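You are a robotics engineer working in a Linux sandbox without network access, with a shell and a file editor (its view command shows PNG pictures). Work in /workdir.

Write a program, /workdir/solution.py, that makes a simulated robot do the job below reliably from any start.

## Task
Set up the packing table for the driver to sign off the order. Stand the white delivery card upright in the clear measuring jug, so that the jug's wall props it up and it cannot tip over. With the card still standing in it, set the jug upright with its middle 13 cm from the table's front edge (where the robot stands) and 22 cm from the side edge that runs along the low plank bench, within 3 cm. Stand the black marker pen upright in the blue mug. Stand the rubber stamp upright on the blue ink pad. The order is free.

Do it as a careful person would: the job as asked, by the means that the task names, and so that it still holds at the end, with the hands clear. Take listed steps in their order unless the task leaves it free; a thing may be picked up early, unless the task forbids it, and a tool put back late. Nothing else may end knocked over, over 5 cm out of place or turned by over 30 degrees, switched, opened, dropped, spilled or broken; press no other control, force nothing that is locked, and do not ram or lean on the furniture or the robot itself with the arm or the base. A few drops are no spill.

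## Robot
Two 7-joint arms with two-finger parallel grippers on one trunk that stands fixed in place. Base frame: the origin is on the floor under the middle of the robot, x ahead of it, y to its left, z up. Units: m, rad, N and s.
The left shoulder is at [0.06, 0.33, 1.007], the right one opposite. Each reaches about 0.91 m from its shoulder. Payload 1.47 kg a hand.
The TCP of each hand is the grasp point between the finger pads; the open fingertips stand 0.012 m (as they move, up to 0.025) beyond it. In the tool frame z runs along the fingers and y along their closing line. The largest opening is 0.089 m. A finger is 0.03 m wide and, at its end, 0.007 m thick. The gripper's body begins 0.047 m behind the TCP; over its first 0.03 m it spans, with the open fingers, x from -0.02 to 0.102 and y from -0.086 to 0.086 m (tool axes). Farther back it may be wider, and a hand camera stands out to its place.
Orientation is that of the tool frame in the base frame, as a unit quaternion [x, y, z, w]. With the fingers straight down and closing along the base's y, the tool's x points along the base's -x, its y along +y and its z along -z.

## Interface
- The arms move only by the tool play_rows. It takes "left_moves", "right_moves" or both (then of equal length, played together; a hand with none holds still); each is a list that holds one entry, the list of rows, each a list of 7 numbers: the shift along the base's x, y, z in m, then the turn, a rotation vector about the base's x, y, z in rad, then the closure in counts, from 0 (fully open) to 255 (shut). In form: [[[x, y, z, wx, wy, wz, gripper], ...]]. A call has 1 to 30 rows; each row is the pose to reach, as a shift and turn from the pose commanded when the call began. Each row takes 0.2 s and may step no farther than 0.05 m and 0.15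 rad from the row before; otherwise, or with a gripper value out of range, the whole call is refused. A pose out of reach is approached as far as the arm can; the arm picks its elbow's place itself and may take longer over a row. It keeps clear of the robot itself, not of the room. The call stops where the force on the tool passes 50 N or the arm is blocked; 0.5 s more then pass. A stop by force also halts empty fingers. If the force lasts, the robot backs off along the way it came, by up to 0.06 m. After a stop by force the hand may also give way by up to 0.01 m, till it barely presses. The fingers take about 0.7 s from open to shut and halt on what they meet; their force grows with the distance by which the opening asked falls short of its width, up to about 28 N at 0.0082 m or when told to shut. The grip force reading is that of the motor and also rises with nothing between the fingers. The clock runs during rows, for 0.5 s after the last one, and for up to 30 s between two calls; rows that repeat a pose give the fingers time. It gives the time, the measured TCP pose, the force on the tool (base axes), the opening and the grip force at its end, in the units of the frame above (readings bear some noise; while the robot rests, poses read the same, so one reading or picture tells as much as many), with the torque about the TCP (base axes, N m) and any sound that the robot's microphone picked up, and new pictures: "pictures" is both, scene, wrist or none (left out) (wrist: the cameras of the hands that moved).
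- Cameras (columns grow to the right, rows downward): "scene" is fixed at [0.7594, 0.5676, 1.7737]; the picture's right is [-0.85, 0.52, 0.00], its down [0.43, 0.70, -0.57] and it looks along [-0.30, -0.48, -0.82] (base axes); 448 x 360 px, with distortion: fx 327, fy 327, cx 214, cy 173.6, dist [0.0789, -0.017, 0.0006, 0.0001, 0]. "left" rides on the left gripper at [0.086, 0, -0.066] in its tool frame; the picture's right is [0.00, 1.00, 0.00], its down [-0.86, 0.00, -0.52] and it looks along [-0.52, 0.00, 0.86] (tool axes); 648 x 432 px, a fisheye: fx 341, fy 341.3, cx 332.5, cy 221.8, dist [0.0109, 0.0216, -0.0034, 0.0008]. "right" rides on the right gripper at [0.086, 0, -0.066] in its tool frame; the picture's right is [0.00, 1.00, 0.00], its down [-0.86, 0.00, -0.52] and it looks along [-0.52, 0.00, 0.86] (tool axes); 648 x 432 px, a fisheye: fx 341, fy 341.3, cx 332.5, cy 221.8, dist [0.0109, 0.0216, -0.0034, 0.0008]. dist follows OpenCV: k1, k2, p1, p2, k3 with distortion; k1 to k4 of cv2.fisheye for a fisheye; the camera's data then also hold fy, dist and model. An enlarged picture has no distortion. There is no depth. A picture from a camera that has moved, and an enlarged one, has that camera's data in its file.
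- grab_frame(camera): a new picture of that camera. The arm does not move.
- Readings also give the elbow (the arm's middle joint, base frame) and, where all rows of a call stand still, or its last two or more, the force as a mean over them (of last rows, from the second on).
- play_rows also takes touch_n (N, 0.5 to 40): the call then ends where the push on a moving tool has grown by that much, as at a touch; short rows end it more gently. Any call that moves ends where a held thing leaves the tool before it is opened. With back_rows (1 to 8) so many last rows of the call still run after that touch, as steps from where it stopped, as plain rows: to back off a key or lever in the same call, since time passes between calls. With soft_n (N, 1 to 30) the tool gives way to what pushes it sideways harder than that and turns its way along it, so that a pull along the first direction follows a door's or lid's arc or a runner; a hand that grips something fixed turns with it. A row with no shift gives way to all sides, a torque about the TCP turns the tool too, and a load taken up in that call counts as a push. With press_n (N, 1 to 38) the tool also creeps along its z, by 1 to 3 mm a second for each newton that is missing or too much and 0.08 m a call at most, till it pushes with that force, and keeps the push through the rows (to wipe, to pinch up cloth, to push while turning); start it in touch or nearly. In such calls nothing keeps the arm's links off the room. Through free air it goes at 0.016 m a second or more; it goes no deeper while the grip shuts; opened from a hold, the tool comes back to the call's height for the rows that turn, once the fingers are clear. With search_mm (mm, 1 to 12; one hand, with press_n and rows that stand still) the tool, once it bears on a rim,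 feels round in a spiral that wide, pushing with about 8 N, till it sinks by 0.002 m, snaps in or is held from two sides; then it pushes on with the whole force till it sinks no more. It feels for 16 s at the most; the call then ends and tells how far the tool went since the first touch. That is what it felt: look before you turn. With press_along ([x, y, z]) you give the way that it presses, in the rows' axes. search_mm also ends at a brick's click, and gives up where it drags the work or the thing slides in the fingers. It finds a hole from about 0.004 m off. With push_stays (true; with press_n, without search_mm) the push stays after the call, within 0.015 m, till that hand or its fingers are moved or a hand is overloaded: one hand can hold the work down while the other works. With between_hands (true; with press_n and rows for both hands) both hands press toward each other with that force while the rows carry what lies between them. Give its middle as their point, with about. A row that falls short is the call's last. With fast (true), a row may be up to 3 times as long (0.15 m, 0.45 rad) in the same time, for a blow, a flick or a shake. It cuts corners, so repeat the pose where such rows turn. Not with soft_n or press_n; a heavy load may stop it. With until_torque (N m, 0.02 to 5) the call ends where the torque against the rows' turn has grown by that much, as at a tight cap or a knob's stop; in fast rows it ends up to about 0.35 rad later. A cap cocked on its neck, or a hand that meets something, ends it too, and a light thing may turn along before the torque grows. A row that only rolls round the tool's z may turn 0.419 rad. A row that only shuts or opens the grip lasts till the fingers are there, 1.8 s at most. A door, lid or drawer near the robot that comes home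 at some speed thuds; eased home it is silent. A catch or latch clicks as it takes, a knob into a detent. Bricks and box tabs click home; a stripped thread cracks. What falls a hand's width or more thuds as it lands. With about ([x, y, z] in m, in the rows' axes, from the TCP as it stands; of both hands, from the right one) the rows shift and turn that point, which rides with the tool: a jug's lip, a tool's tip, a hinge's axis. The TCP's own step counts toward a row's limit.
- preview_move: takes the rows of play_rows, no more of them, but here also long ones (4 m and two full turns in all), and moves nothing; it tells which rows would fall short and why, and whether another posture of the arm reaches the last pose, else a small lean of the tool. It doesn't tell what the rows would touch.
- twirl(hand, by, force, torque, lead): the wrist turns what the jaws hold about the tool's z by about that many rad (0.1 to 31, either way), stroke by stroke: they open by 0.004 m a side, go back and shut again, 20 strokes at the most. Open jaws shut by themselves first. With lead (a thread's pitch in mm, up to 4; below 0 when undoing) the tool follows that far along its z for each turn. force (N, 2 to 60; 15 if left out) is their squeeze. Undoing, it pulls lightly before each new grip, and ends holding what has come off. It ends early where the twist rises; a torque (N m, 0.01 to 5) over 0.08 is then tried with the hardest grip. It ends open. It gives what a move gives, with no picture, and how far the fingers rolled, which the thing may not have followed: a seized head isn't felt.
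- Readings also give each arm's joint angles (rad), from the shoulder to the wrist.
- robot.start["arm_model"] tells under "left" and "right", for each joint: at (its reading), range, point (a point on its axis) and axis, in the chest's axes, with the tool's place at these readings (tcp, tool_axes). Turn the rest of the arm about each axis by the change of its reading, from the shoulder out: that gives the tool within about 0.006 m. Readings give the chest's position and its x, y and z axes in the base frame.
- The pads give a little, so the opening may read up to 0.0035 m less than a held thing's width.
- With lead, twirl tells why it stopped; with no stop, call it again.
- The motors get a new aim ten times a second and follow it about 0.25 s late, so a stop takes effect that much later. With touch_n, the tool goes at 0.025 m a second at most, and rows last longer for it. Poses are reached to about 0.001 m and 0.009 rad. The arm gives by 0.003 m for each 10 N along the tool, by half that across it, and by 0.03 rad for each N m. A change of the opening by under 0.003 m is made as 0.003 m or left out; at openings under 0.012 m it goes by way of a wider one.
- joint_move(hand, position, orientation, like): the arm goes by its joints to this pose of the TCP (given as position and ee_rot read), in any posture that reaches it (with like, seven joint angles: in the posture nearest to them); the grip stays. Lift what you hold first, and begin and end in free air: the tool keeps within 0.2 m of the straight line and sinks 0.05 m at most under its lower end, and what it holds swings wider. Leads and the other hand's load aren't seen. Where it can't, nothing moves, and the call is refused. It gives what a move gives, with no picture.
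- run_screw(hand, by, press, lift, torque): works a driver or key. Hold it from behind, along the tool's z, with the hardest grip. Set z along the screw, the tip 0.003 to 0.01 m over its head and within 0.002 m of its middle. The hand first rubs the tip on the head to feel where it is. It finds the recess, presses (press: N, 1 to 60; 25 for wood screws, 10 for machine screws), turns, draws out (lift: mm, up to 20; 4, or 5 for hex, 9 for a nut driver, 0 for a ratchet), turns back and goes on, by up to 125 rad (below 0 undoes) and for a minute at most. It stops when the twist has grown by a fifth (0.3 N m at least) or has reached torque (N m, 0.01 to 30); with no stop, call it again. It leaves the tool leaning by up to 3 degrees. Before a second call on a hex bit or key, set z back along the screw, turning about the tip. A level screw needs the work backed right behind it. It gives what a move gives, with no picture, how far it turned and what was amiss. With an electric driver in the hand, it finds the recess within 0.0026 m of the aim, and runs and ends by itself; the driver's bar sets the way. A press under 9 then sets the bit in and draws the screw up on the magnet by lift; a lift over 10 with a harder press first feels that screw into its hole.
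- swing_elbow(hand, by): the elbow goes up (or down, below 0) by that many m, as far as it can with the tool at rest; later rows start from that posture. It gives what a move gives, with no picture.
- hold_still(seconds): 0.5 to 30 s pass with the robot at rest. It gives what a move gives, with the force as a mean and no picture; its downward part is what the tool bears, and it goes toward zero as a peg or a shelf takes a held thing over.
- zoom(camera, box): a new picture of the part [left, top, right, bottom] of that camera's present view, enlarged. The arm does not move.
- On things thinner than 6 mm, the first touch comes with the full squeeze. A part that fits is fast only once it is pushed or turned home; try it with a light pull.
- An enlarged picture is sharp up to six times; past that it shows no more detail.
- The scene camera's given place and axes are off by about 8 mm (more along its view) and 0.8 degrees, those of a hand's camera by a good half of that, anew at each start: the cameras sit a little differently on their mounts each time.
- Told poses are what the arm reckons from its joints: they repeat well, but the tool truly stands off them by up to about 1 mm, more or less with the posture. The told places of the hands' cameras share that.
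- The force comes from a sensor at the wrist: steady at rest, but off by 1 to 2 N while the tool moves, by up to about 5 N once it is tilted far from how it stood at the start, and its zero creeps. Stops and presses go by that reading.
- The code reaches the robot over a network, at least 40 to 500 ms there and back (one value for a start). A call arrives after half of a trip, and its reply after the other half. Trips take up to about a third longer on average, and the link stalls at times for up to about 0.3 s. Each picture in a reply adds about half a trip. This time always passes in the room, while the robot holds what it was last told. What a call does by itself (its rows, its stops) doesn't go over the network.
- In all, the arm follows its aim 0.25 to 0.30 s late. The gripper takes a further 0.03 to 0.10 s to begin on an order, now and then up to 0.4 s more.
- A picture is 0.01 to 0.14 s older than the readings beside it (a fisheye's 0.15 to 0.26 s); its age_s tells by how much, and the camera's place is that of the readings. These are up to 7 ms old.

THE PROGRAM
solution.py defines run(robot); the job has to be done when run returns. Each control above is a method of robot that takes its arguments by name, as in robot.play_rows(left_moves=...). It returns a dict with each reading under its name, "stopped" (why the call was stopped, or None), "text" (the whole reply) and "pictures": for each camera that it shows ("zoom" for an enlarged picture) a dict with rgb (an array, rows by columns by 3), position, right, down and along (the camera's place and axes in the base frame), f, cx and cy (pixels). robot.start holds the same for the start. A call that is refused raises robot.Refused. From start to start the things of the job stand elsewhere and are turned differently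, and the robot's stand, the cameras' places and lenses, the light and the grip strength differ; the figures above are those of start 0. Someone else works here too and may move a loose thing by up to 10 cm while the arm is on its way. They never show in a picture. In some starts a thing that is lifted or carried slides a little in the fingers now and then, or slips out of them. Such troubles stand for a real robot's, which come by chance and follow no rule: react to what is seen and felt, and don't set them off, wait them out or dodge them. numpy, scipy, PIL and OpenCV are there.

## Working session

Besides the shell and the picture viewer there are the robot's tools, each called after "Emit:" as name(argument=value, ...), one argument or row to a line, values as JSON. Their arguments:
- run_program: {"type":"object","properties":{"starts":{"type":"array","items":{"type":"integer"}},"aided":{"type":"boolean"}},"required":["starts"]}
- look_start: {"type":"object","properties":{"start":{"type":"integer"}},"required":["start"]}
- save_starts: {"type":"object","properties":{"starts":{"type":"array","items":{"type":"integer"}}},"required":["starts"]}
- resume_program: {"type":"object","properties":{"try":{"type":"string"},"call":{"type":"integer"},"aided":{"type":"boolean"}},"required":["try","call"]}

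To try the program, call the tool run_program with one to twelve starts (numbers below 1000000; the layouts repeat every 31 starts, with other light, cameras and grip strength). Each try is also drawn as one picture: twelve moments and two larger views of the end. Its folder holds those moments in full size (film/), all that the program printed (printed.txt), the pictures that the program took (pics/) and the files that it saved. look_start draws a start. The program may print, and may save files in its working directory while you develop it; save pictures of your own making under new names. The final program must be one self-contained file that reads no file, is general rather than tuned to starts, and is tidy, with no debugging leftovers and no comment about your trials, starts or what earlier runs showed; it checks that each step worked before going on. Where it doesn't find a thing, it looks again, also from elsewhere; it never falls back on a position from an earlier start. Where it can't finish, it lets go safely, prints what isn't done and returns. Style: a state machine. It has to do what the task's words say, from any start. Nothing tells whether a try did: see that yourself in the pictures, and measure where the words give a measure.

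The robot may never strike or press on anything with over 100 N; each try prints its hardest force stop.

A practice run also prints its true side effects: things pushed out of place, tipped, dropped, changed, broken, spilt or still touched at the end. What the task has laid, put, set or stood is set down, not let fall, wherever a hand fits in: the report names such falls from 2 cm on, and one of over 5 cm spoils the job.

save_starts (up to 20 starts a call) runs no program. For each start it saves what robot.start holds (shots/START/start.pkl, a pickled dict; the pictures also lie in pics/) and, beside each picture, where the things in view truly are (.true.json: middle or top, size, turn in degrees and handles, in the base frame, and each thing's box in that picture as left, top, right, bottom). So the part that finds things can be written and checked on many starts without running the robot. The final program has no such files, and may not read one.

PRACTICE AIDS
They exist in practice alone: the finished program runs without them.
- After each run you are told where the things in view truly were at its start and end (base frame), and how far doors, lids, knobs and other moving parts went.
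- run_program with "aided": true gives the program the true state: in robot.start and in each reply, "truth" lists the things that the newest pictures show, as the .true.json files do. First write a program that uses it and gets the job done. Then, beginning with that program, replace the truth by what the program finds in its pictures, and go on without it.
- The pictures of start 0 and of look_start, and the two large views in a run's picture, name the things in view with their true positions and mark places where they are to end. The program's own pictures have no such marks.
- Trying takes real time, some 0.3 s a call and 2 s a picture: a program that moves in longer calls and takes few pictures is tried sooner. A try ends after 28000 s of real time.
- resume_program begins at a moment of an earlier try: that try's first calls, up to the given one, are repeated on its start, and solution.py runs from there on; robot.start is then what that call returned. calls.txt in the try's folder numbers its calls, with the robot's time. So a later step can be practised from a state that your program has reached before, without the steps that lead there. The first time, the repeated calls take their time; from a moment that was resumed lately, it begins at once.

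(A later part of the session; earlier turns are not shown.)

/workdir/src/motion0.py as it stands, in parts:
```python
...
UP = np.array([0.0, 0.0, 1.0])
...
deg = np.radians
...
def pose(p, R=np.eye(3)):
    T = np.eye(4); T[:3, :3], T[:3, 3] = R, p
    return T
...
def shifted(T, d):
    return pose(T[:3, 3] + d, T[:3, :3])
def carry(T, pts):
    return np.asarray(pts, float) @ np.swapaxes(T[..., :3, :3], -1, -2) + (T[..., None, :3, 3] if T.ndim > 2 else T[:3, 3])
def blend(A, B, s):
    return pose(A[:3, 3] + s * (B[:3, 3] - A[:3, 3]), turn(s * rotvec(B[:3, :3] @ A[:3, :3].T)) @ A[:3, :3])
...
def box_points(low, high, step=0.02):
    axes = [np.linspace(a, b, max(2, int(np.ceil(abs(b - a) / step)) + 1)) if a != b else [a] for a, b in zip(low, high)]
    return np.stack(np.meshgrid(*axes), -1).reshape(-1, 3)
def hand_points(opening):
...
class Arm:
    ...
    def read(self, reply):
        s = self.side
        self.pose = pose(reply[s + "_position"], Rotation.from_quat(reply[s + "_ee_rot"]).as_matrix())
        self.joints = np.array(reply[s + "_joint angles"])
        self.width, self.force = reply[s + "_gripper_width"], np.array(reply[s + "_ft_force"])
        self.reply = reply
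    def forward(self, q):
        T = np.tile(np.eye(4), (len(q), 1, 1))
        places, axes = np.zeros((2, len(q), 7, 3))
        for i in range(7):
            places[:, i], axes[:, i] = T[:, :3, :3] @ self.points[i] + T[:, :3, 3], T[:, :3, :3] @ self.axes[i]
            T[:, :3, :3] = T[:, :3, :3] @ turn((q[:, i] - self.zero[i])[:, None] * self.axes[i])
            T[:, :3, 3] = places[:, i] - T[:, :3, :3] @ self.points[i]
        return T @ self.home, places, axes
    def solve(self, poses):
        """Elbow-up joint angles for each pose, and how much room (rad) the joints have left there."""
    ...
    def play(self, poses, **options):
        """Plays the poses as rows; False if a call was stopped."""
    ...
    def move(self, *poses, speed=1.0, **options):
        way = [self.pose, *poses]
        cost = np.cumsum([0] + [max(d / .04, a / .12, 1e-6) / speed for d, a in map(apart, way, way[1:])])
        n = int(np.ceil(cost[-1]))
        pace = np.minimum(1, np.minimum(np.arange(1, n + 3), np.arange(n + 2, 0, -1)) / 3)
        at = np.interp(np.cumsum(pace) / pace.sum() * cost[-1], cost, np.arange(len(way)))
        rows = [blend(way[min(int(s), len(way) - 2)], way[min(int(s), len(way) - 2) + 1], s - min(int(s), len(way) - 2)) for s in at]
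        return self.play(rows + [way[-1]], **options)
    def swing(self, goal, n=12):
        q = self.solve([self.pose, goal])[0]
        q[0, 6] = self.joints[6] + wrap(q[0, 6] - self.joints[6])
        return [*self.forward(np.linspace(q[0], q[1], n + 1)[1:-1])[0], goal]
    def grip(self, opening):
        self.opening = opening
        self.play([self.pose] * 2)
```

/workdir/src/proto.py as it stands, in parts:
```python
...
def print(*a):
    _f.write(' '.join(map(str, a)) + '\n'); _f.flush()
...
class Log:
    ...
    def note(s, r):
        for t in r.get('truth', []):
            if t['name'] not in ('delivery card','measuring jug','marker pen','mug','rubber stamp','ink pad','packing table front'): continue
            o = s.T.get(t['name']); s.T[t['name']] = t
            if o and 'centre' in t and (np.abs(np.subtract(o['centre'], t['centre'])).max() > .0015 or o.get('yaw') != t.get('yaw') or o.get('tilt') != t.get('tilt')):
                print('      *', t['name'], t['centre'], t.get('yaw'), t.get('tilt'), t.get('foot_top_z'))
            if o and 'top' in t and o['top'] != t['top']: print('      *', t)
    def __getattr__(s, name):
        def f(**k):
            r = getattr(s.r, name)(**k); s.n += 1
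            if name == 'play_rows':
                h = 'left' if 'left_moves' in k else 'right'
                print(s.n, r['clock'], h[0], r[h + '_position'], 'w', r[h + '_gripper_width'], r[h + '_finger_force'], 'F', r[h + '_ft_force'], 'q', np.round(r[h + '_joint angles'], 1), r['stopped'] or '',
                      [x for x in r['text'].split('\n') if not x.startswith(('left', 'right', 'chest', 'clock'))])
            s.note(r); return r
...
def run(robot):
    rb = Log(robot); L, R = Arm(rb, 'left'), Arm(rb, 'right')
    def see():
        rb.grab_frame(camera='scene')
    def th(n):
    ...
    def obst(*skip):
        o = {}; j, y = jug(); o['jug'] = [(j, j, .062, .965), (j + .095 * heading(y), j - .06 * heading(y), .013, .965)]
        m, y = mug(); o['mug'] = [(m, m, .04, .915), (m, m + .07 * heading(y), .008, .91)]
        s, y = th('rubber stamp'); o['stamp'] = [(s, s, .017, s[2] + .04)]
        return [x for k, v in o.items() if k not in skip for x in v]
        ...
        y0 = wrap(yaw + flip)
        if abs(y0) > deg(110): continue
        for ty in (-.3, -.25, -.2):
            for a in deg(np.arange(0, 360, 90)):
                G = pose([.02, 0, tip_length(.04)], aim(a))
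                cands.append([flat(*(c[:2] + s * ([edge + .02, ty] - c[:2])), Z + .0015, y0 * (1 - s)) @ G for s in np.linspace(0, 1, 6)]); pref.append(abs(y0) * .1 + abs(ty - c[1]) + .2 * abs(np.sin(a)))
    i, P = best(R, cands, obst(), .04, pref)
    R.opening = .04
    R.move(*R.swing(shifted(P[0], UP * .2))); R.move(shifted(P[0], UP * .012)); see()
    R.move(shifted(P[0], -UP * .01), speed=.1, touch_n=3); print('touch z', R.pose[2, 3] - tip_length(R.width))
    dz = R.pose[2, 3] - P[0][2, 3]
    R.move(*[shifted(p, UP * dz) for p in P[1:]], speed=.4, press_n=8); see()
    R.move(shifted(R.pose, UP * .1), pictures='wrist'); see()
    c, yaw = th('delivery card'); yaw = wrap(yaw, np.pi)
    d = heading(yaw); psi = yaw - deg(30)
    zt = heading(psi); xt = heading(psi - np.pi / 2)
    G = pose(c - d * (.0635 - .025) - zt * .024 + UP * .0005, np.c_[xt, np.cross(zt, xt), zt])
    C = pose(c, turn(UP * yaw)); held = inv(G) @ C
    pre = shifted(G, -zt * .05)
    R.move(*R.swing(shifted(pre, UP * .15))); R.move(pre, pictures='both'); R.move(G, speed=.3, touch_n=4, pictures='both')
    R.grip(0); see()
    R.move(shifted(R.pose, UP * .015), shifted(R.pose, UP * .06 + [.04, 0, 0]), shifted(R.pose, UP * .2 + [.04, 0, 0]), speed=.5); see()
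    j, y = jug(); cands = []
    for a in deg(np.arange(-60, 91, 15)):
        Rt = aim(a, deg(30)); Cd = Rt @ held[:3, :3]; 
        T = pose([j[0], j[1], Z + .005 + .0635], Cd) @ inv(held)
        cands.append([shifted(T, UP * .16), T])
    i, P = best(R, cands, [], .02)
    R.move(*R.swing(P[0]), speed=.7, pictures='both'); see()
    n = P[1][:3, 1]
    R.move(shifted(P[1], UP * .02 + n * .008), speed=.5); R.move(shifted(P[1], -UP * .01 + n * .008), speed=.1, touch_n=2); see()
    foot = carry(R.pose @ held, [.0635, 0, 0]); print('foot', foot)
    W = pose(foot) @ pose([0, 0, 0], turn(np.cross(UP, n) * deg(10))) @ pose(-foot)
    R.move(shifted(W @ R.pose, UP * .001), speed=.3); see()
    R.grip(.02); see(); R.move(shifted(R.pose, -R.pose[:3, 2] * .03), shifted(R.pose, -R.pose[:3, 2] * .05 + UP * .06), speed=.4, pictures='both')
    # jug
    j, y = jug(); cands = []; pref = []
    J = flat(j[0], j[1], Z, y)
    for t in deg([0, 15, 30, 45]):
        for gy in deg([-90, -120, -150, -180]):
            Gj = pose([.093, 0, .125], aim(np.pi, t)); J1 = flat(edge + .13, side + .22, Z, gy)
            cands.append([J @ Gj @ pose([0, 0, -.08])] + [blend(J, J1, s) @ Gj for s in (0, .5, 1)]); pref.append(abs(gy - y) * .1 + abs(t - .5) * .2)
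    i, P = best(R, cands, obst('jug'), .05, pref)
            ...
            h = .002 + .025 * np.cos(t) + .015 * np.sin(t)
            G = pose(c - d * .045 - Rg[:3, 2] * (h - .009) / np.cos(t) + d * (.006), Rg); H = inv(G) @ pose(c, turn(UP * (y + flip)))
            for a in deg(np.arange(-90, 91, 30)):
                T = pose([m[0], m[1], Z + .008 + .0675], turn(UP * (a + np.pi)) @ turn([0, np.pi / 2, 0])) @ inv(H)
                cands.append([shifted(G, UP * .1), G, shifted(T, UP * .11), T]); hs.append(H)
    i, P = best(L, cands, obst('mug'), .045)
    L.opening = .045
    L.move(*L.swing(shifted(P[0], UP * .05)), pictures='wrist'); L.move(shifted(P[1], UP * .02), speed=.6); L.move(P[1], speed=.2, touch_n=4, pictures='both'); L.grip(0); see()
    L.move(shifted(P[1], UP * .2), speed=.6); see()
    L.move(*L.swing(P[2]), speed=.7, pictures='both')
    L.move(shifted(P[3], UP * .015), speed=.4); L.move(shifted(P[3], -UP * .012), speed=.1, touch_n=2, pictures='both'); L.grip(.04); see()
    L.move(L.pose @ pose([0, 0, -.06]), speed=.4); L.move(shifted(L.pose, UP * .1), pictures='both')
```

```bash
cd /workdir; sed -i "s/            o = s.T.get(t\['name'\]); s.T/            if t['name'] == 'ink pad' and 'centre' in t: continue\n            o = s.T.get(t['name']); s.T/" src/proto.py; cat src/motion0.py src/proto.py > solution.py; cat runs/005_start1/log.txt | cut -c1-210; ls runs/005_start1/pics | grep png | tr '\n' ' '
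```

```text
1 5.7 l [0.3562, 0.3709, 1.1683] w 0.0888 0.1 F [-0.2, 0.0, 0.3] q [ 0.1 -0.8 -0.1  2.2 -0.1  1.5 -0.5]  []
2 7.9 l [0.3499, 0.3996, 1.1499] w 0.0888 0.1 F [-0.4, 0.0, 0.5] q [-0.1 -0.8 -0.1  2.3 -0.   1.4 -0.2]  []
   best 8 of 12 room [1.062 1.02  0.982 0.948 0.918 0.891] gap 0.0381750665693727 [[0.2, 0.6, 0.0, 1.6, -0.0, 1.0, 0.3], [0.3, 0.3, 0.0, 2.1, -0.0, 0.8, 0.3]]
3 13.6 r [0.61, -0.1673, 1.0787] w 0.0403 0.1 F [-0.2, -0.1, 0.2] q [ 0.4  0.4 -0.2  1.3  0.1  1.5 -0.3]  []
4 16.0 r [0.6521, -0.2094, 1.0453] w 0.0403 0.0 F [-0.2, -0.2, -0.1] q [ 0.4  0.5 -0.3  1.2  0.1  1.5  0.2]  []
5 18.7 r [0.6516, -0.2084, 0.857] w 0.0403 0.0 F [0.0, 0.0, 0.0] q [ 0.5  0.6 -0.3  1.6  0.2  1.   0.1]  []
7 21.7 r [0.6523, -0.2093, 0.8468] w 0.0403 0.0 F [-0.3, -0.5, 1.1] q [ 0.4  0.6 -0.3  1.6  0.2  1.   0.1] stopped in row 6 (right hand): the force on the tool changed by as much as was asked; the commanded pos
touch z 0.8229420618664249
8 25.0 r [0.5425, -0.1997, 0.8463] w 0.0408 0.7 F [3.1, -0.9, 8.2] q [ 0.6  0.3 -0.3  2.1  0.1  0.8  0.2]  []
      * delivery card [0.542, -0.201, 0.821] -2.0 0 [0.82, 0.822]
10 28.0 r [0.5396, -0.2002, 0.9406] w 0.0403 0.1 F [-0.2, -0.2, 0.0] q [ 0.6  0.1 -0.3  2.   0.   1.   0.2]  []
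12 34.7 r [0.4347, -0.2291, 0.9153] w 0.0403 0.1 F [-1.9, 0.7, -0.8] q [ 0.8  0.1 -0.   2.4 -1.   1.4 -1.3]  []
13 38.4 r [0.4377, -0.1606, 0.9718] w 0.0403 0.1 F [-1.6, 0.7, -2.1] q [ 0.9  0.1  0.1  2.6 -1.5  1.6 -2.1]  []
14 40.8 r [0.4397, -0.1604, 0.8207] w 0.0403 0.1 F [-1.6, 0.6, -2.2] q [ 1.   0.6  0.1  2.4 -1.5  1.6 -1.7]  []
15 44.2 r [0.4716, -0.1823, 0.8211] w 0.0401 0.0 F [-2.7, 0.5, -1.4] q [ 0.9  0.6  0.   2.4 -1.6  1.6 -1.7] stopped in row 7 (right hand): the force on the tool changed by as much as was asked; the commanded po
16 46.5 r [0.4713, -0.1816, 0.8213] w 0.0024 24.1 F [-3.9, -0.2, -1.4] q [ 0.9  0.6  0.   2.4 -1.6  1.6 -1.7]  []
      * delivery card [0.54, -0.201, 0.822] -2.0 1 [0.82, 0.824]
18 51.2 r [0.5116, -0.1818, 1.0216] w 0.0024 24.3 F [-1.5, 0.5, -2.5] q [ 0.9 -0.  -0.   2.5 -1.7  1.5 -2.2]  []
      * delivery card [0.58, -0.201, 1.022] -2.0 1 [1.02, 1.023]
   best 3 of 11 room [0.835 0.907] gap 1.0 [[0.7, 0.4, 0.0, 1.2, -0.4, 1.2, 1.0], [0.6, 0.5, 0.0, 1.6, -0.6, 0.8, 1.2]]
20 59.0 r [0.5784, -0.1145, 1.0373] w 0.0024 24.1 F [-1.4, 0.5, -0.8] q [ 0.8  0.2 -0.   1.8 -1.   1.3 -0.5]  []
      * delivery card [0.613, -0.171, 1.011] -67.0 122 [0.968, 1.054]
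21 65.9 r [0.6385, 0.0046, 1.1083] w 0.0024 24.2 F [-0.6, 0.1, -0.6] q [ 0.8  0.4 -0.1  1.2 -0.4  1.2  1. ]  []
      * delivery card [0.655, 0.0, 1.039] 148.0 90 [0.975, 1.103]
      * measuring jug [0.655, 0.014, 0.892] -85.0 0 [0.82, 0.965]
      * delivery card [0.654, 0.0, 1.039] 138.0 90 [0.975, 1.103]
23 70.3 r [0.6363, -0.0051, 0.9675] w 0.0024 24.1 F [-0.1, 0.6, -0.5] q [ 0.8  0.4 -0.2  1.6 -0.5  0.8  1.2]  []
      * delivery card [0.653, -0.008, 0.898] 81.0 89 [0.834, 0.962]
      * measuring jug [0.662, 0.006, 0.892] -86.0 0 [0.82, 0.965]
24 72.5 r [0.637, -0.0041, 0.958] w 0.0024 24.9 F [-0.3, 0.2, -0.3] q [ 0.7  0.4 -0.2  1.6 -0.5  0.8  1.2] stopped in row 6 (right hand): the force on the tool changed by as much as was asked; the commanded pos
      * delivery card [0.653, -0.008, 0.888] 111.0 89 [0.825, 0.952]
      * delivery card [0.653, -0.007, 0.888] 112.0 89 [0.825, 0.952]
foot [ 0.648 -0.007  0.835]
26 75.8 r [0.6312, -0.0248, 0.9597] w 0.0024 24.1 F [-0.9, 0.2, 2.7] q [ 0.7  0.3 -0.2  1.8 -0.4  0.5  1.2]  []
      * delivery card [0.65, -0.017, 0.891] 78.0 80 [0.828, 0.954]
      * measuring jug [0.657, -0.003, 0.896] -85.0 7 [0.812, 0.98]
28 78.1 r [0.631, -0.0251, 0.9603] w 0.0199 0.1 F [-1.4, 0.1, 3.4] q [ 0.7  0.3 -0.2  1.8 -0.4  0.5  1.2]  []
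      * delivery card [0.648, -0.022, 0.889] 73.0 76 [0.827, 0.952]
      * measuring jug [0.656, -0.008, 0.898] -85.0 11 [0.807, 0.988]
30 81.9 r [0.6049, -0.0254, 1.0601] w 0.0199 0.1 F [-0.4, 0.0, -0.9] q [ 0.7  0.2 -0.1  1.8 -0.4  0.8  1.1]  []
      * delivery card [0.658, 0.029, 0.879] -100.0 121 [0.824, 0.934]
      * measuring jug [0.66, 0.009, 0.892] -77.0 0 [0.82, 0.965]
   best 12 of 16 room [0.385 0.678 0.981 0.73 ] gap 0.20090169804356775 [[0.1, 0.8, 0.0, 1.0, 0.8, 1.6, -1.8], [-0.5, 0.7, 0.0, 1.2, 0.7, 1.7, -2.2]]
31 88.0 r [0.6907, -0.1224, 1.0617] w 0.0499 0.1 F [0.5, -0.4, -1.1] q [-0.1  0.9  0.4  0.7  0.5  1.6 -1.6]  []
32 90.1 r [0.69, -0.1226, 1.0013] w 0.0499 0.1 F [0.6, -0.6, -0.9] q [-0.2  0.8  0.4  1.   0.5  1.5 -1.7]  []
33 94.8 r [0.6773, -0.0668, 0.9445] w 0.0499 0.0 F [0.5, -0.8, -0.9] q [-0.1  0.8  0.4  1.2  0.5  1.3 -1.8]  []
34 97.1 r [0.6774, -0.0666, 0.945] w 0.0216 27.8 F [0.8, -0.7, -0.8] q [-0.1  0.8  0.4  1.2  0.5  1.3 -1.8]  []
      * delivery card [0.658, 0.028, 0.879] -101.0 121 [0.824, 0.934]
36 100.0 r [0.6771, -0.0666, 0.9571] w 0.0216 28.0 F [0.6, -0.8, -2.6] q [-0.1  0.8  0.4  1.2  0.5  1.3 -1.7]  []
      * delivery card [0.658, 0.028, 0.891] -100.0 122 [0.836, 0.946]
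      * measuring jug [0.66, 0.008, 0.904] -77.0 0 [0.831, 0.977]
38 106.7 r [0.6305, -0.4737, 0.9571] w 0.0216 27.6 F [0.6, -0.8, -2.7] q [-0.7  0.7  0.2  1.2  0.5  1.6 -2.1]  []
      * delivery card [0.634, -0.377, 0.891] -114.0 122 [0.836, 0.946]
      * measuring jug [0.631, -0.397, 0.904] -91.0 0 [0.831, 0.977]
39 109.4 r [0.6311, -0.473, 0.9455] w 0.0216 27.9 F [0.7, -0.7, -2.5] q [-0.7  0.7  0.2  1.2  0.5  1.6 -2.1] stopped in row 7 (right hand): the force on the tool changed by as much as was asked; the commanded p
      * delivery card [0.634, -0.377, 0.879] -114.0 122 [0.824, 0.934]
      * measuring jug [0.632, -0.396, 0.893] -91.0 0 [0.82, 0.966]
41 112.1 r [0.6302, -0.4727, 0.945] w 0.0504 0.0 F [0.5, -0.7, -1.2] q [-0.7  0.7  0.2  1.2  0.5  1.6 -2.1]  []
      * delivery card [0.634, -0.377, 0.879] -114.0 121 [0.824, 0.934]
43 115.3 r [0.6307, -0.5291, 1.0009] w 0.0504 0.1 F [0.6, -0.7, -1.2] q [-0.7  0.9  0.2  0.7  0.5  1.9 -2. ]  []
44 120.4 r [0.3498, -0.3504, 1.15] w 0.0504 0.2 F [-0.3, 0.1, -0.3] q [-0.5 -0.9  0.2  2.3  0.3  1.5 -0.4]  []
   best 0 of 36 room [0.727 0.727 0.886 1.023] gap 0.049869128999172486 [[-0.0, 0.4, 0.0, 1.5, -0.0, 1.3, 2.3], [-0.4, 0.6, 0.0, 1.3, -0.0, 1.2, 2.0]]
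45 126.2 l [0.65, 0.3576, 0.9858] w 0.06 0.1 F [0.0, 0.0, 0.5] q [-0.1  0.4  0.1  1.4 -0.1  1.3  2.4]  []
000_left.png 000_right.png 000_scene.png 009_scene.png 013_scene.png 014_right.png 015_scene.png 019_right.png 019_scene.png 020_right.png 020_scene.png 022_scene.png 024_scene.png 025_right.png 025_scene.png 026_right.png 026_scene.png 027_scene.png 031_scene.png 033_scene.png 035_scene.png 036_right.png 036_scene.png 039_right.png 040_right.png 040_scene.png 042_scene.png 044_scene.png 045_right.png 045_scene.png 047_scene.png 049_scene.png 050_right.png 050_scene.png 052_left.png 
```

View /workdir/runs/005_start1/film.png

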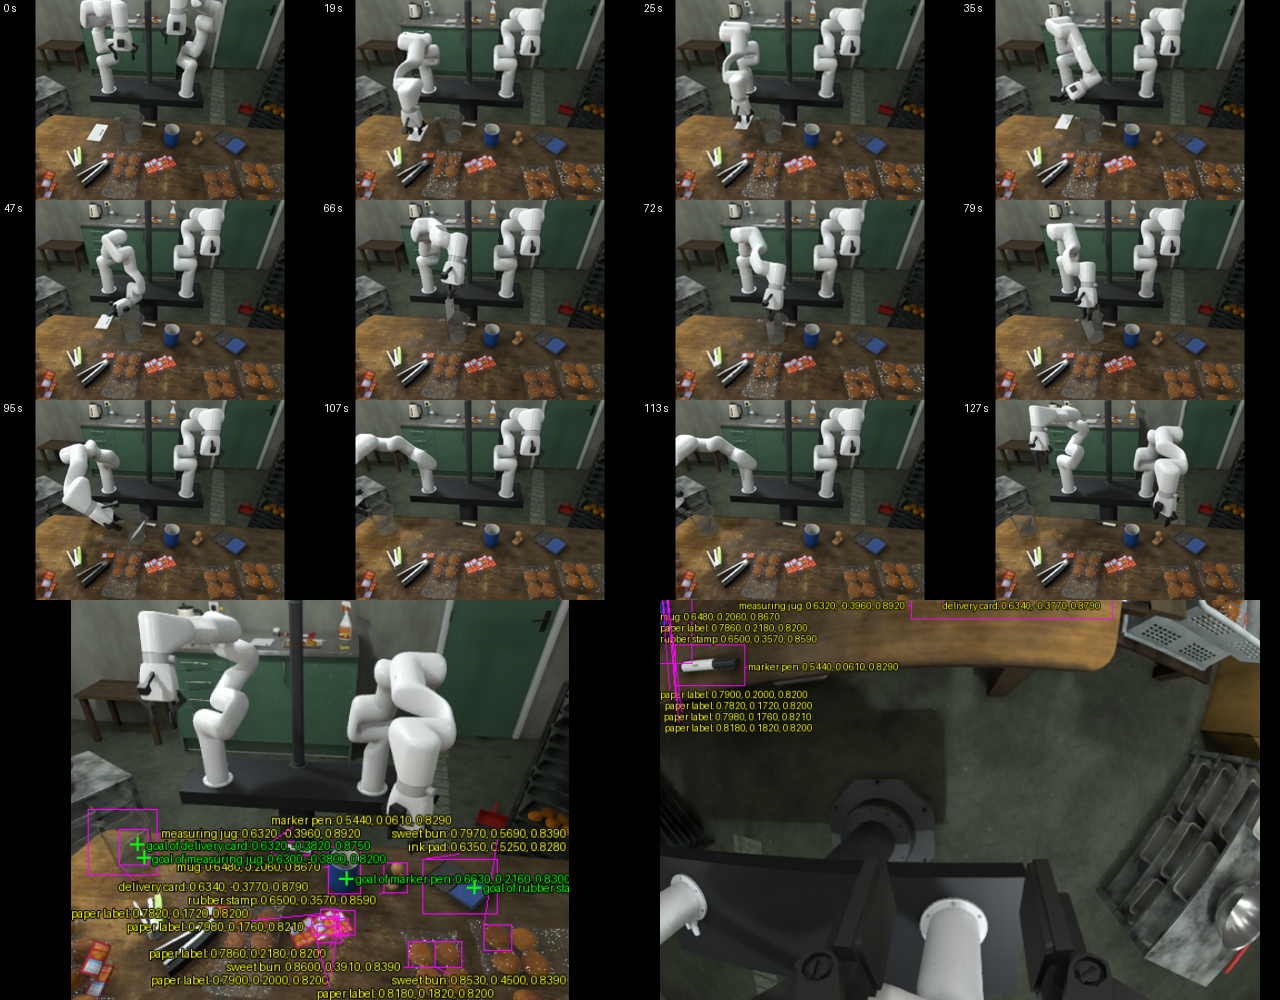

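```bash
cd /workdir; df -h . | tail -1
python3 - <<'E'
s=open('src/proto.py').read()
s=s.replace("""    def see():
        rb.grab_frame(camera='scene')""","""    def see(): pass
    def travel(arm, goal, held=None, speed=1., skip=()):
        pts = hand_points(arm.opening)
        if held is not None: pts = np.vstack([pts, held])
        opts = []
        for a in (0, .06, .12, .18):
            for b in (0, .06, .12):
                q = arm.solve([shifted(arm.pose, UP * a), shifted(goal, UP * b)])[0]
                way = [blend(arm.pose, shifted(arm.pose, UP * a), .5), *arm.forward(np.linspace(q[0], q[1], 14))[0], goal]
                W = np.array(way); P = carry(W, pts); gap = np.maximum(edge - P[..., 0], P[..., 2] - Z).min()
                for aa, bb, r, top in obst(*skip):
                    aa, bb = np.array(aa[:2]), np.array(bb[:2]); d = bb - aa
                    s = np.clip((P[..., :2] - aa) @ d / (d @ d + 1e-9), 0, 1)
                    gap = min(gap, np.maximum(np.linalg.norm(P[..., :2] - aa - s[..., None] * d, axis=-1) - r, P[..., 2] - top).min())
                opts.append((min(gap, .03) * 30 + min(arm.solve(W)[1].min(), .2) - a - b, gap, a, b, way))
        o = max(opts, key=lambda x: x[0]); print('   travel', np.round(o[:4], 3))
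        arm.move(*o[4], speed=speed)""")
s=s.replace(", pictures='both'","").replace(", pictures='wrist'","")
s=s.replace("R.move(*R.swing(shifted(P[0], UP * .2))); R.move(shifted(P[0], UP * .012))","travel(R, shifted(P[0], UP * .06)); R.move(shifted(P[0], UP * .012))")
s=s.replace("    R.move(*[shifted(p, UP * dz) for p in P[1:]]","    R.play([R.pose] * 5, press_n=8); dz = R.pose[2, 3] - P[0][2, 3]\n    R.move(*[shifted(p, UP * dz) for p in P[1:]]")
s=s.replace("(.0635 - .025)","(.0635 - .02)")
s=s.replace("R.move(*R.swing(shifted(pre, UP * .15))); R.move(pre)","travel(R, pre)")
s=s.replace("shifted(R.pose, UP * .06 + [.04, 0, 0]), shifted(R.pose, UP * .2 + [.04, 0, 0]), speed","shifted(R.pose, UP * .04 + [.04, 0, 0]), speed")
s=s.replace("R.move(*R.swing(P[0]), speed=.7)","travel(R, P[0], carry(held, box_points([-.0635, -.038, 0], [.0635, .038, 0])), .7)")
s=s.replace("deg(10))","deg(5))").replace("R.grip(.02)","R.grip(.014)")
s=s.replace("R.move(*R.swing(shifted(P[0], UP * .06))); R.move(P[0])","travel(R, P[0])")
s=s.replace("L.move(*L.swing(P[0]))","travel(L, P[0])").replace("L.move(*L.swing(shifted(P[0], UP * .05)))","travel(L, P[0])")
s=s.replace("L.move(shifted(P[1], UP * .2), speed=.6)","L.move(shifted(P[1], UP * .04), speed=.6)").replace("L.move(*L.swing(P[2]), speed=.7)","travel(L, P[2], carry(hs[i], box_points([-.068, -.01, -.01], [.068, .01, .01])), .7)")
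s=s.replace("r['stopped'] or ''","(r['stopped'] or '')[:110].replace('the force on the tool changed by as much as was asked','TOUCH')")
open('src/proto.py','w').write(s)
E
cat src/motion0.py src/proto.py > solution.py
```

```text
/dev/vda        252G  1.5G   80G   2% /
```

Emit:
run_program(
  starts=[0,2,3,4,5,6],
  aided=true,
)

```text
start 0: the program ran to its end; ended at 152 s after 53 calls; force stops 0; side effects: none; picture: runs/006_start0/film.png
truly, at the start (base frame, m): delivery card middle [0.561, -0.269, 0.821], turned -22.0 degrees; measuring jug middle [0.577, -0.121, 0.892], turned -90.0 degrees; packing table front top [0.585, 0.15, 0.82], turned -90.0 degrees; marker pen middle [0.5, 0.1, 0.829], turned -90.0 degrees; mug middle [0.613, 0.236, 0.867], turned 177.0 degrees; rubber stamp middle [0.494, 0.211, 0.859], turned 151.0 degrees; ink pad top [0.619, 0.429, 0.834], turned -171.0 degrees
truly, at the end (base frame, m): delivery card middle [0.541, -0.329, 0.822], turned -3.0 degrees; measuring jug middle [0.579, -0.397, 0.894], turned -90.0 degrees; packing table front top [0.585, 0.15, 0.82], turned -90.0 degrees; marker pen middle [0.632, 0.235, 0.895], turned -175.0 degrees; mug middle [0.613, 0.236, 0.867], turned 177.0 degrees; rubber stamp middle [0.62, 0.43, 0.873], turned -173.0 degrees; ink pad top [0.619, 0.429, 0.834], turned -171.0 degrees; ink pad middle [0.624, 0.393, 0.828], turned -171.0 degrees; paper label middle [0.736, 0.218, 0.82], its own corners [[0.702, 0.215, 0.82], [0.717, 0.19, 0.82], [0.77, 0.221, 0.82], [0.755, 0.246, 0.82]], 100% lying open; paper label middle [0.74, 0.2, 0.82], its own corners [[0.707, 0.192, 0.82], [0.726, 0.169, 0.82], [0.773, 0.208, 0.82], [0.754, 0.231, 0.821]],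 100% lying open; paper label middle [0.732, 0.172, 0.82], its own corners [[0.725, 0.206, 0.821], [0.701, 0.187, 0.82], [0.739, 0.138, 0.82], [0.763, 0.157, 0.82]], 100% lying open; paper label middle [0.748, 0.176, 0.821], its own corners [[0.752, 0.142, 0.821], [0.777, 0.158, 0.821], [0.744, 0.21, 0.821], [0.719, 0.194, 0.821]], 100% lying open; sweet bun middle [0.81, 0.392, 0.839]; paper label middle [0.768, 0.182, 0.82], its own corners [[0.768, 0.148, 0.82], [0.795, 0.161, 0.82], [0.768, 0.216, 0.821], [0.741, 0.203, 0.821]], 100% lying open; paper label middle [0.743, 0.155, 0.821], its own corners [[0.742, 0.189, 0.821], [0.715, 0.175, 0.821], [0.744, 0.121, 0.82], [0.771, 0.135, 0.82]], 100% lying open; paper label middle [0.758, 0.146, 0.821], its own corners [[0.725, 0.135, 0.821], [0.746, 0.114, 0.82], [0.791, 0.157, 0.82], [0.77, 0.178, 0.821]], 100% lying open
truly, parts that move: green stapler cover turns from 4 (shut) to 125 (open) degrees: 4.5 at the start, 4.5 to 4.5 on the way, 4.5 at the end; green stapler magazine turns from 14 (shut) to 0 (open) degrees: 14 at the start, 14 to 14 on the way, 14 at the end; staple drawer slides from 0 (shut) to 300 (open) mm: 0 at the start, 0 to 0 on the way, 0 at the end; black stapler magazine turns from 14 (shut) to 0 (open) degrees: 14 at the start, 14 to 14 on the way, 14 at the end; black stapler cover turns from 4 (shut) to 125 (open) degrees: 4.5 at the start, 4.5 to 4.5 on the way, 4.5 at the end; label drawer slides from 0 (shut) to 300 (open) mm: 0 at the start, 0 to 0 on the way, 0 at the end

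start 2: the program ran to its end; ended at 153 s after 50 calls; force stops 1, the hardest at 74 N; side effects: jug tipped; jug was dropped, not set down; picture: runs/006_start2/film.png
truly, at the start (base frame, m): delivery card middle [0.596, -0.225, 0.821], turned -104.0 degrees; measuring jug middle [0.62, -0.037, 0.892], turned -90.0 degrees; packing table front top [0.635, 0.2, 0.82], turned -90.0 degrees; marker pen middle [0.548, 0.227, 0.829], turned -108.0 degrees; mug middle [0.656, 0.229, 0.867], turned -74.0 degrees; rubber stamp middle [0.552, 0.555, 0.859], turned 53.0 degrees; ink pad top [0.69, 0.425, 0.834], turned -24.0 degrees
truly, at the end (base frame, m): delivery card middle [0.537, -0.223, 0.821], turned -60.0 degrees; measuring jug middle [0.035, -0.544, 0.048], turned 13.0 degrees; packing table front top [0.635, 0.2, 0.82], turned -90.0 degrees; marker pen middle [0.652, 0.248, 0.894], turned -56.0 degrees; mug middle [0.656, 0.229, 0.867], turned -74.0 degrees; rubber stamp middle [0.691, 0.426, 0.873], turned -25.0 degrees; ink pad top [0.69, 0.425, 0.834], turned -24.0 degrees; ink pad middle [0.705, 0.458, 0.828], turned -24.0 degrees; paper label middle [0.786, 0.268, 0.82], its own corners [[0.752, 0.265, 0.82], [0.767, 0.239, 0.82], [0.82, 0.27, 0.82], [0.805, 0.296, 0.82]], 100% lying open; paper label middle [0.79, 0.25, 0.82], its own corners [[0.757, 0.241, 0.82], [0.776, 0.218, 0.82], [0.823, 0.258, 0.82], [0.804, 0.281, 0.821]], 100% lying open; paper label middle [0.782, 0.222, 0.82], its own corners [[0.775, 0.255, 0.821], [0.751, 0.237, 0.82], [0.789, 0.188, 0.82], [0.813, 0.207, 0.82]], 100% lying open; paper label middle [0.798, 0.226, 0.821], its own corners [[0.802, 0.192, 0.821], [0.827, 0.207, 0.821], [0.794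, 0.26, 0.821], [0.769, 0.244, 0.821]], 100% lying open; paper label middle [0.793, 0.205, 0.821], its own corners [[0.792, 0.239, 0.821], [0.765, 0.225, 0.821], [0.794, 0.17, 0.82], [0.821, 0.185, 0.82]], 100% lying open; paper label middle [0.818, 0.232, 0.82], its own corners [[0.818, 0.197, 0.82], [0.845, 0.211, 0.82], [0.818, 0.266, 0.821], [0.791, 0.253, 0.821]], 100% lying open; paper label middle [0.808, 0.196, 0.821], its own corners [[0.775, 0.185, 0.821], [0.796, 0.164, 0.82], [0.841, 0.207, 0.82], [0.82, 0.228, 0.821]], 100% lying open; paper label middle [0.826, 0.178, 0.821], its own corners [[0.793, 0.169, 0.821], [0.812, 0.146, 0.82], [0.859, 0.186, 0.82], [0.84, 0.209, 0.821]], 100% lying open
truly, parts that move: green stapler cover turns from 4 (shut) to 125 (open) degrees: 4.5 at the start, 4.5 to 4.5 on the way, 4.5 at the end; green stapler magazine turns from 14 (shut) to 0 (open) degrees: 14 at the start, 14 to 14 on the way, 14 at the end; staple drawer slides from 0 (shut) to 300 (open) mm: 0 at the start, 0 to 0 on the way, 0 at the end; black stapler magazine turns from 14 (shut) to 0 (open) degrees: 14 at the start, 14 to 14 on the way, 14 at the end; black stapler cover turns from 4 (shut) to 125 (open) degrees: 4.5 at the start, 4.5 to 4.5 on the way, 4.5 at the end; label drawer slides from 0 (shut) to 300 (open) mm: 0 at the start, 0 to 0 on the way, 0 at the end

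start 3: the program ran to its end; ended at 139 s after 50 calls; force stops 1, the hardest at 65 N; side effects: none; picture: runs/006_start3/film.png
truly, at the start (base frame, m): delivery card middle [0.656, -0.33, 0.821], turned -88.0 degrees; measuring jug middle [0.708, -0.098, 0.892], turned -90.0 degrees; packing table front top [0.685, 0.1, 0.82], turned -90.0 degrees; marker pen middle [0.703, 0.063, 0.829], turned 5.0 degrees; mug middle [0.722, 0.162, 0.867], turned -27.0 degrees; rubber stamp middle [0.643, 0.278, 0.859], turned -149.0 degrees; ink pad top [0.683, 0.41, 0.834], turned -77.0 degrees
truly, at the end (base frame, m): delivery card middle [0.694, -0.249, 0.821], turned -102.0 degrees; measuring jug middle [0.673, -0.442, 0.892], turned -120.0 degrees; packing table front top [0.685, 0.1, 0.82], turned -90.0 degrees; marker pen middle [0.696, 0.185, 0.892], turned -56.0 degrees; mug middle [0.722, 0.162, 0.867], turned -27.0 degrees; rubber stamp middle [0.683, 0.41, 0.873], turned 102.0 degrees; ink pad top [0.683, 0.41, 0.834], turned -77.0 degrees; paper label middle [0.836, 0.168, 0.82], its own corners [[0.802, 0.165, 0.82], [0.817, 0.139, 0.82], [0.87, 0.17, 0.82], [0.855, 0.196, 0.82]], 100% lying open; ink pad middle [0.718, 0.418, 0.828], turned -77.0 degrees; paper label middle [0.84, 0.15, 0.82], its own corners [[0.807, 0.141, 0.82], [0.826, 0.118, 0.82], [0.873, 0.158, 0.82], [0.854, 0.181, 0.821]], 100% lying open; paper label middle [0.832, 0.122, 0.82], its own corners [[0.825, 0.155, 0.821], [0.801, 0.137, 0.82], [0.839, 0.088, 0.82], [0.863, 0.107, 0.82]], 100% lying open; paper label middle [0.848, 0.126, 0.821], its own corners [[0.852, 0.092, 0.821], [0.877, 0.107, 0.821], [0.844, 0.16, 0.821], [0.819, 0.144, 0.821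]], 100% lying open; paper label middle [0.843, 0.105, 0.821], its own corners [[0.842, 0.139, 0.821], [0.815, 0.125, 0.821], [0.844, 0.07, 0.82], [0.871, 0.084, 0.82]], 100% lying open; paper label middle [0.868, 0.132, 0.82], its own corners [[0.868, 0.097, 0.82], [0.895, 0.111, 0.82], [0.868, 0.166, 0.821], [0.841, 0.153, 0.821]], 100% lying open; paper label middle [0.858, 0.096, 0.821], its own corners [[0.825, 0.085, 0.821], [0.846, 0.064, 0.82], [0.891, 0.107, 0.82], [0.87, 0.128, 0.821]], 100% lying open; sweet bun middle [0.91, 0.341, 0.839]
truly, parts that move: green stapler cover turns from 4 (shut) to 125 (open) degrees: 4.5 at the start, 4.5 to 4.5 on the way, 4.5 at the end; green stapler magazine turns from 14 (shut) to 0 (open) degrees: 14 at the start, 14 to 14 on the way, 14 at the end; staple drawer slides from 0 (shut) to 300 (open) mm: 0 at the start, 0 to 0 on the way, 0 at the end; black stapler magazine turns from 14 (shut) to 0 (open) degrees: 14 at the start, 14 to 14 on the way, 14 at the end; black stapler cover turns from 4 (shut) to 125 (open) degrees: 4.5 at the start, 4.5 to 4.5 on the way, 4.5 at the end; label drawer slides from 0 (shut) to 300 (open) mm: 0 at the start, 0 to 0 on the way, 0 at the end

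start 4: the program ran to its end; ended at 167 s after 50 calls; force stops 0; side effects: none; picture: runs/006_start4/film.png
truly, at the start (base frame, m): delivery card middle [0.588, -0.277, 0.821], turned 120.0 degrees; measuring jug middle [0.609, 0.02, 0.892], turned -90.0 degrees; packing table front top [0.585, 0.2, 0.82], turned -90.0 degrees; marker pen middle [0.483, 0.194, 0.829], turned 114.0 degrees; mug middle [0.604, 0.197, 0.867], turned -140.0 degrees; rubber stamp middle [0.489, 0.374, 0.859], turned -91.0 degrees; ink pad top [0.59, 0.404, 0.834], turned -34.0 degrees
truly, at the end (base frame, m): delivery card middle [0.581, -0.331, 0.881], turned -93.0 degrees; measuring jug middle [0.581, -0.334, 0.892], turned -90.0 degrees; packing table front top [0.585, 0.2, 0.82], turned -90.0 degrees; marker pen middle [0.619, 0.21, 0.895], turned 119.0 degrees; mug middle [0.604, 0.197, 0.867], turned -140.0 degrees; rubber stamp middle [0.585, 0.398, 0.873], turned -38.0 degrees; ink pad top [0.59, 0.404, 0.834], turned -34.0 degrees; ink pad middle [0.61, 0.434, 0.828], turned -34.0 degrees; paper label middle [0.736, 0.268, 0.82], its own corners [[0.702, 0.265, 0.82], [0.717, 0.239, 0.82], [0.77, 0.27, 0.82], [0.755, 0.296, 0.82]], 100% lying open; paper label middle [0.732, 0.222, 0.82], its own corners [[0.725, 0.256, 0.821], [0.701, 0.237, 0.82], [0.739, 0.188, 0.82], [0.763, 0.207, 0.82]], 100% lying open; paper label middle [0.74, 0.25, 0.82], its own corners [[0.707, 0.241, 0.82], [0.726, 0.218, 0.82], [0.773, 0.258, 0.82], [0.754, 0.281, 0.821]], 100% lying open; paper label middle [0.748, 0.226, 0.821], its own corners [[0.752, 0.192, 0.821], [0.777, 0.208, 0.821], [0.744, 0.26, 0.821], [0.719, 0.244, 0.821]], 100% lying open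; paper label middle [0.743, 0.205, 0.821], its own corners [[0.742, 0.239, 0.821], [0.715, 0.225, 0.821], [0.744, 0.17, 0.82], [0.771, 0.185, 0.82]], 100% lying open; paper label middle [0.768, 0.232, 0.82], its own corners [[0.768, 0.197, 0.82], [0.795, 0.211, 0.82], [0.768, 0.266, 0.821], [0.741, 0.253, 0.821]], 100% lying open; paper label middle [0.758, 0.196, 0.821], its own corners [[0.725, 0.185, 0.821], [0.746, 0.164, 0.82], [0.791, 0.207, 0.82], [0.77, 0.228, 0.821]], 100% lying open; paper label middle [0.776, 0.178, 0.821], its own corners [[0.743, 0.169, 0.821], [0.762, 0.146, 0.82], [0.809, 0.186, 0.82], [0.79, 0.209, 0.821]], 100% lying open
truly, parts that move: green stapler cover turns from 4 (shut) to 125 (open) degrees: 4.5 at the start, 4.5 to 4.5 on the way, 4.5 at the end; green stapler magazine turns from 14 (shut) to 0 (open) degrees: 14 at the start, 14 to 14 on the way, 14 at the end; staple drawer slides from 0 (shut) to 300 (open) mm: 0 at the start, 0 to 0 on the way, 0 at the end; black stapler magazine turns from 14 (shut) to 0 (open) degrees: 14 at the start, 14 to 14 on the way, 14 at the end; black stapler cover turns from 4 (shut) to 125 (open) degrees: 4.5 at the start, 4.5 to 4.5 on the way, 4.5 at the end; label drawer slides from 0 (shut) to 300 (open) mm: 0 at the start, 0 to 0 on the way, 0 at the end

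start 5: the program ran to its end; ended at 164 s after 50 calls; force stops 1, the hardest at 50 N; side effects: delivery card on the floor; picture: runs/006_start5/film.png
truly, at the start (base frame, m): delivery card middle [0.537, -0.306, 0.821], turned -134.0 degrees; measuring jug middle [0.592, -0.04, 0.892], turned -90.0 degrees; packing table front top [0.585, 0.1, 0.82], turned -90.0 degrees; marker pen middle [0.49, 0.09, 0.829], turned -74.0 degrees; mug middle [0.598, 0.116, 0.867], turned -11.0 degrees; rubber stamp middle [0.535, 0.414, 0.859], turned 19.0 degrees; ink pad top [0.602, 0.267, 0.834], turned 90.0 degrees
truly, at the end (base frame, m): delivery card middle [0.395, -0.293, 0.001], turned -34.0 degrees; measuring jug middle [0.581, -0.452, 0.892], turned -90.0 degrees; packing table front top [0.585, 0.1, 0.82], turned -90.0 degrees; marker pen middle [0.58, 0.12, 0.895], turned -53.0 degrees; mug middle [0.598, 0.116, 0.867], turned -11.0 degrees; rubber stamp middle [0.603, 0.266, 0.873], turned 90.0 degrees; ink pad top [0.602, 0.267, 0.834], turned 90.0 degrees; ink pad middle [0.566, 0.267, 0.828], turned 90.0 degrees; paper label middle [0.736, 0.168, 0.82], its own corners [[0.702, 0.165, 0.82], [0.717, 0.139, 0.82], [0.77, 0.17, 0.82], [0.755, 0.196, 0.82]], 100% lying open; paper label middle [0.732, 0.122, 0.82], its own corners [[0.725, 0.156, 0.821], [0.701, 0.137, 0.82], [0.739, 0.088, 0.82], [0.763, 0.107, 0.82]], 100% lying open; paper label middle [0.74, 0.15, 0.82], its own corners [[0.707, 0.141, 0.82], [0.726, 0.118, 0.82], [0.773, 0.158, 0.82], [0.754, 0.181, 0.821]], 100% lying open; paper label middle [0.748, 0.126, 0.821], its own corners [[0.752, 0.092, 0.821], [0.777, 0.108, 0.821], [0.744, 0.16, 0.821],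 [0.719, 0.144, 0.821]], 100% lying open; paper label middle [0.743, 0.105, 0.821], its own corners [[0.742, 0.139, 0.821], [0.715, 0.125, 0.821], [0.744, 0.07, 0.82], [0.771, 0.085, 0.82]], 100% lying open; paper label middle [0.758, 0.096, 0.821], its own corners [[0.725, 0.085, 0.821], [0.746, 0.064, 0.82], [0.791, 0.107, 0.82], [0.77, 0.128, 0.821]], 100% lying open; paper label middle [0.768, 0.132, 0.82], its own corners [[0.768, 0.097, 0.82], [0.795, 0.111, 0.82], [0.768, 0.166, 0.821], [0.741, 0.153, 0.821]], 100% lying open; paper label middle [0.776, 0.078, 0.821], its own corners [[0.743, 0.069, 0.821], [0.762, 0.046, 0.82], [0.809, 0.086, 0.82], [0.79, 0.109, 0.821]], 100% lying open
truly, parts that move: green stapler cover turns from 4 (shut) to 125 (open) degrees: 4.5 at the start, 4.5 to 4.5 on the way, 4.5 at the end; green stapler magazine turns from 14 (shut) to 0 (open) degrees: 14 at the start, 14 to 14 on the way, 14 at the end; staple drawer slides from 0 (shut) to 300 (open) mm: 0 at the start, 0 to 0 on the way, 0 at the end; black stapler magazine turns from 14 (shut) to 0 (open) degrees: 14 at the start, 14 to 14 on the way, 14 at the end; black stapler cover turns from 4 (shut) to 125 (open) degrees: 4.5 at the start, 4.5 to 4.5 on the way, 4.5 at the end; label drawer slides from 0 (shut) to 300 (open) mm: 0 at the start, 0 to 0 on the way, 0 at the end

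start 6: the program ran to its end; ended at 139 s after 49 calls; force stops 0; side effects: none; picture: runs/006_start6/film.png
truly, at the start (base frame, m): delivery card middle [0.654, -0.277, 0.821], turned 34.0 degrees; measuring jug middle [0.701, -0.054, 0.892], turned -90.0 degrees; packing table front top [0.685, 0.15, 0.82], turned -90.0 degrees; marker pen middle [0.579, 0.004, 0.829], turned -110.0 degrees; mug middle [0.716, 0.136, 0.867], turned 5.0 degrees; rubber stamp middle [0.664, 0.31, 0.859], turned -35.0 degrees; ink pad top [0.679, 0.455, 0.834], turned 56.0 degrees
truly, at the end (base frame, m): delivery card middle [0.648, -0.212, 0.821], turned -58.0 degrees; measuring jug middle [0.673, -0.393, 0.892], turned -120.0 degrees; packing table front top [0.685, 0.15, 0.82], turned -90.0 degrees; marker pen middle [0.579, 0.004, 0.829], turned -110.0 degrees; mug middle [0.716, 0.136, 0.867], turned 5.0 degrees; rubber stamp middle [0.679, 0.455, 0.873], turned -124.0 degrees; ink pad top [0.679, 0.455, 0.834], turned 56.0 degrees; paper label middle [0.832, 0.172, 0.82], its own corners [[0.825, 0.205, 0.821], [0.801, 0.187, 0.82], [0.839, 0.138, 0.82], [0.863, 0.157, 0.82]], 100% lying open; paper label middle [0.836, 0.218, 0.82], its own corners [[0.802, 0.215, 0.82], [0.817, 0.189, 0.82], [0.87, 0.22, 0.82], [0.855, 0.246, 0.82]], 100% lying open; paper label middle [0.84, 0.2, 0.82], its own corners [[0.807, 0.191, 0.82], [0.826, 0.168, 0.82], [0.873, 0.208, 0.82], [0.854, 0.231, 0.821]], 100% lying open; paper label middle [0.843, 0.155, 0.821], its own corners [[0.842, 0.189, 0.821], [0.815, 0.175, 0.821], [0.844, 0.12, 0.82], [0.871, 0.134, 0.82]], 100% lying open; paper label middle [0.848, 0.176, 0.821], its own corners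 [[0.852, 0.142, 0.821], [0.877, 0.157, 0.821], [0.844, 0.21, 0.821], [0.819, 0.194, 0.821]], 100% lying open; paper label middle [0.858, 0.146, 0.821], its own corners [[0.825, 0.135, 0.821], [0.846, 0.114, 0.82], [0.891, 0.157, 0.82], [0.87, 0.178, 0.821]], 100% lying open; paper label middle [0.868, 0.182, 0.82], its own corners [[0.868, 0.147, 0.82], [0.895, 0.161, 0.82], [0.868, 0.216, 0.821], [0.841, 0.203, 0.821]], 100% lying open; paper label middle [0.876, 0.128, 0.821], its own corners [[0.843, 0.119, 0.821], [0.862, 0.096, 0.82], [0.909, 0.136, 0.82], [0.89, 0.159, 0.821]], 100% lying open; paper label middle [0.882, 0.112, 0.821], its own corners [[0.848, 0.108, 0.821], [0.864, 0.083, 0.82], [0.916, 0.116, 0.82], [0.9, 0.141, 0.821]], 100% lying open
truly, parts that move: green stapler cover turns from 4 (shut) to 125 (open) degrees: 4.5 at the start, 4.5 to 4.5 on the way, 4.5 at the end; green stapler magazine turns from 14 (shut) to 0 (open) degrees: 14 at the start, 14 to 14 on the way, 14 at the end; staple drawer slides from 0 (shut) to 300 (open) mm: 0 at the start, 0 to 0 on the way, 0 at the end; black stapler magazine turns from 14 (shut) to 0 (open) degrees: 14 at the start, 14 to 14 on the way, 14 at the end; black stapler cover turns from 4 (shut) to 125 (open) degrees: 4.5 at the start, 4.5 to 4.5 on the way, 4.5 at the end; label drawer slides from 0 (shut) to 300 (open) mm: 0 at the start, 0 to 0 on the way, 0 at the end
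```

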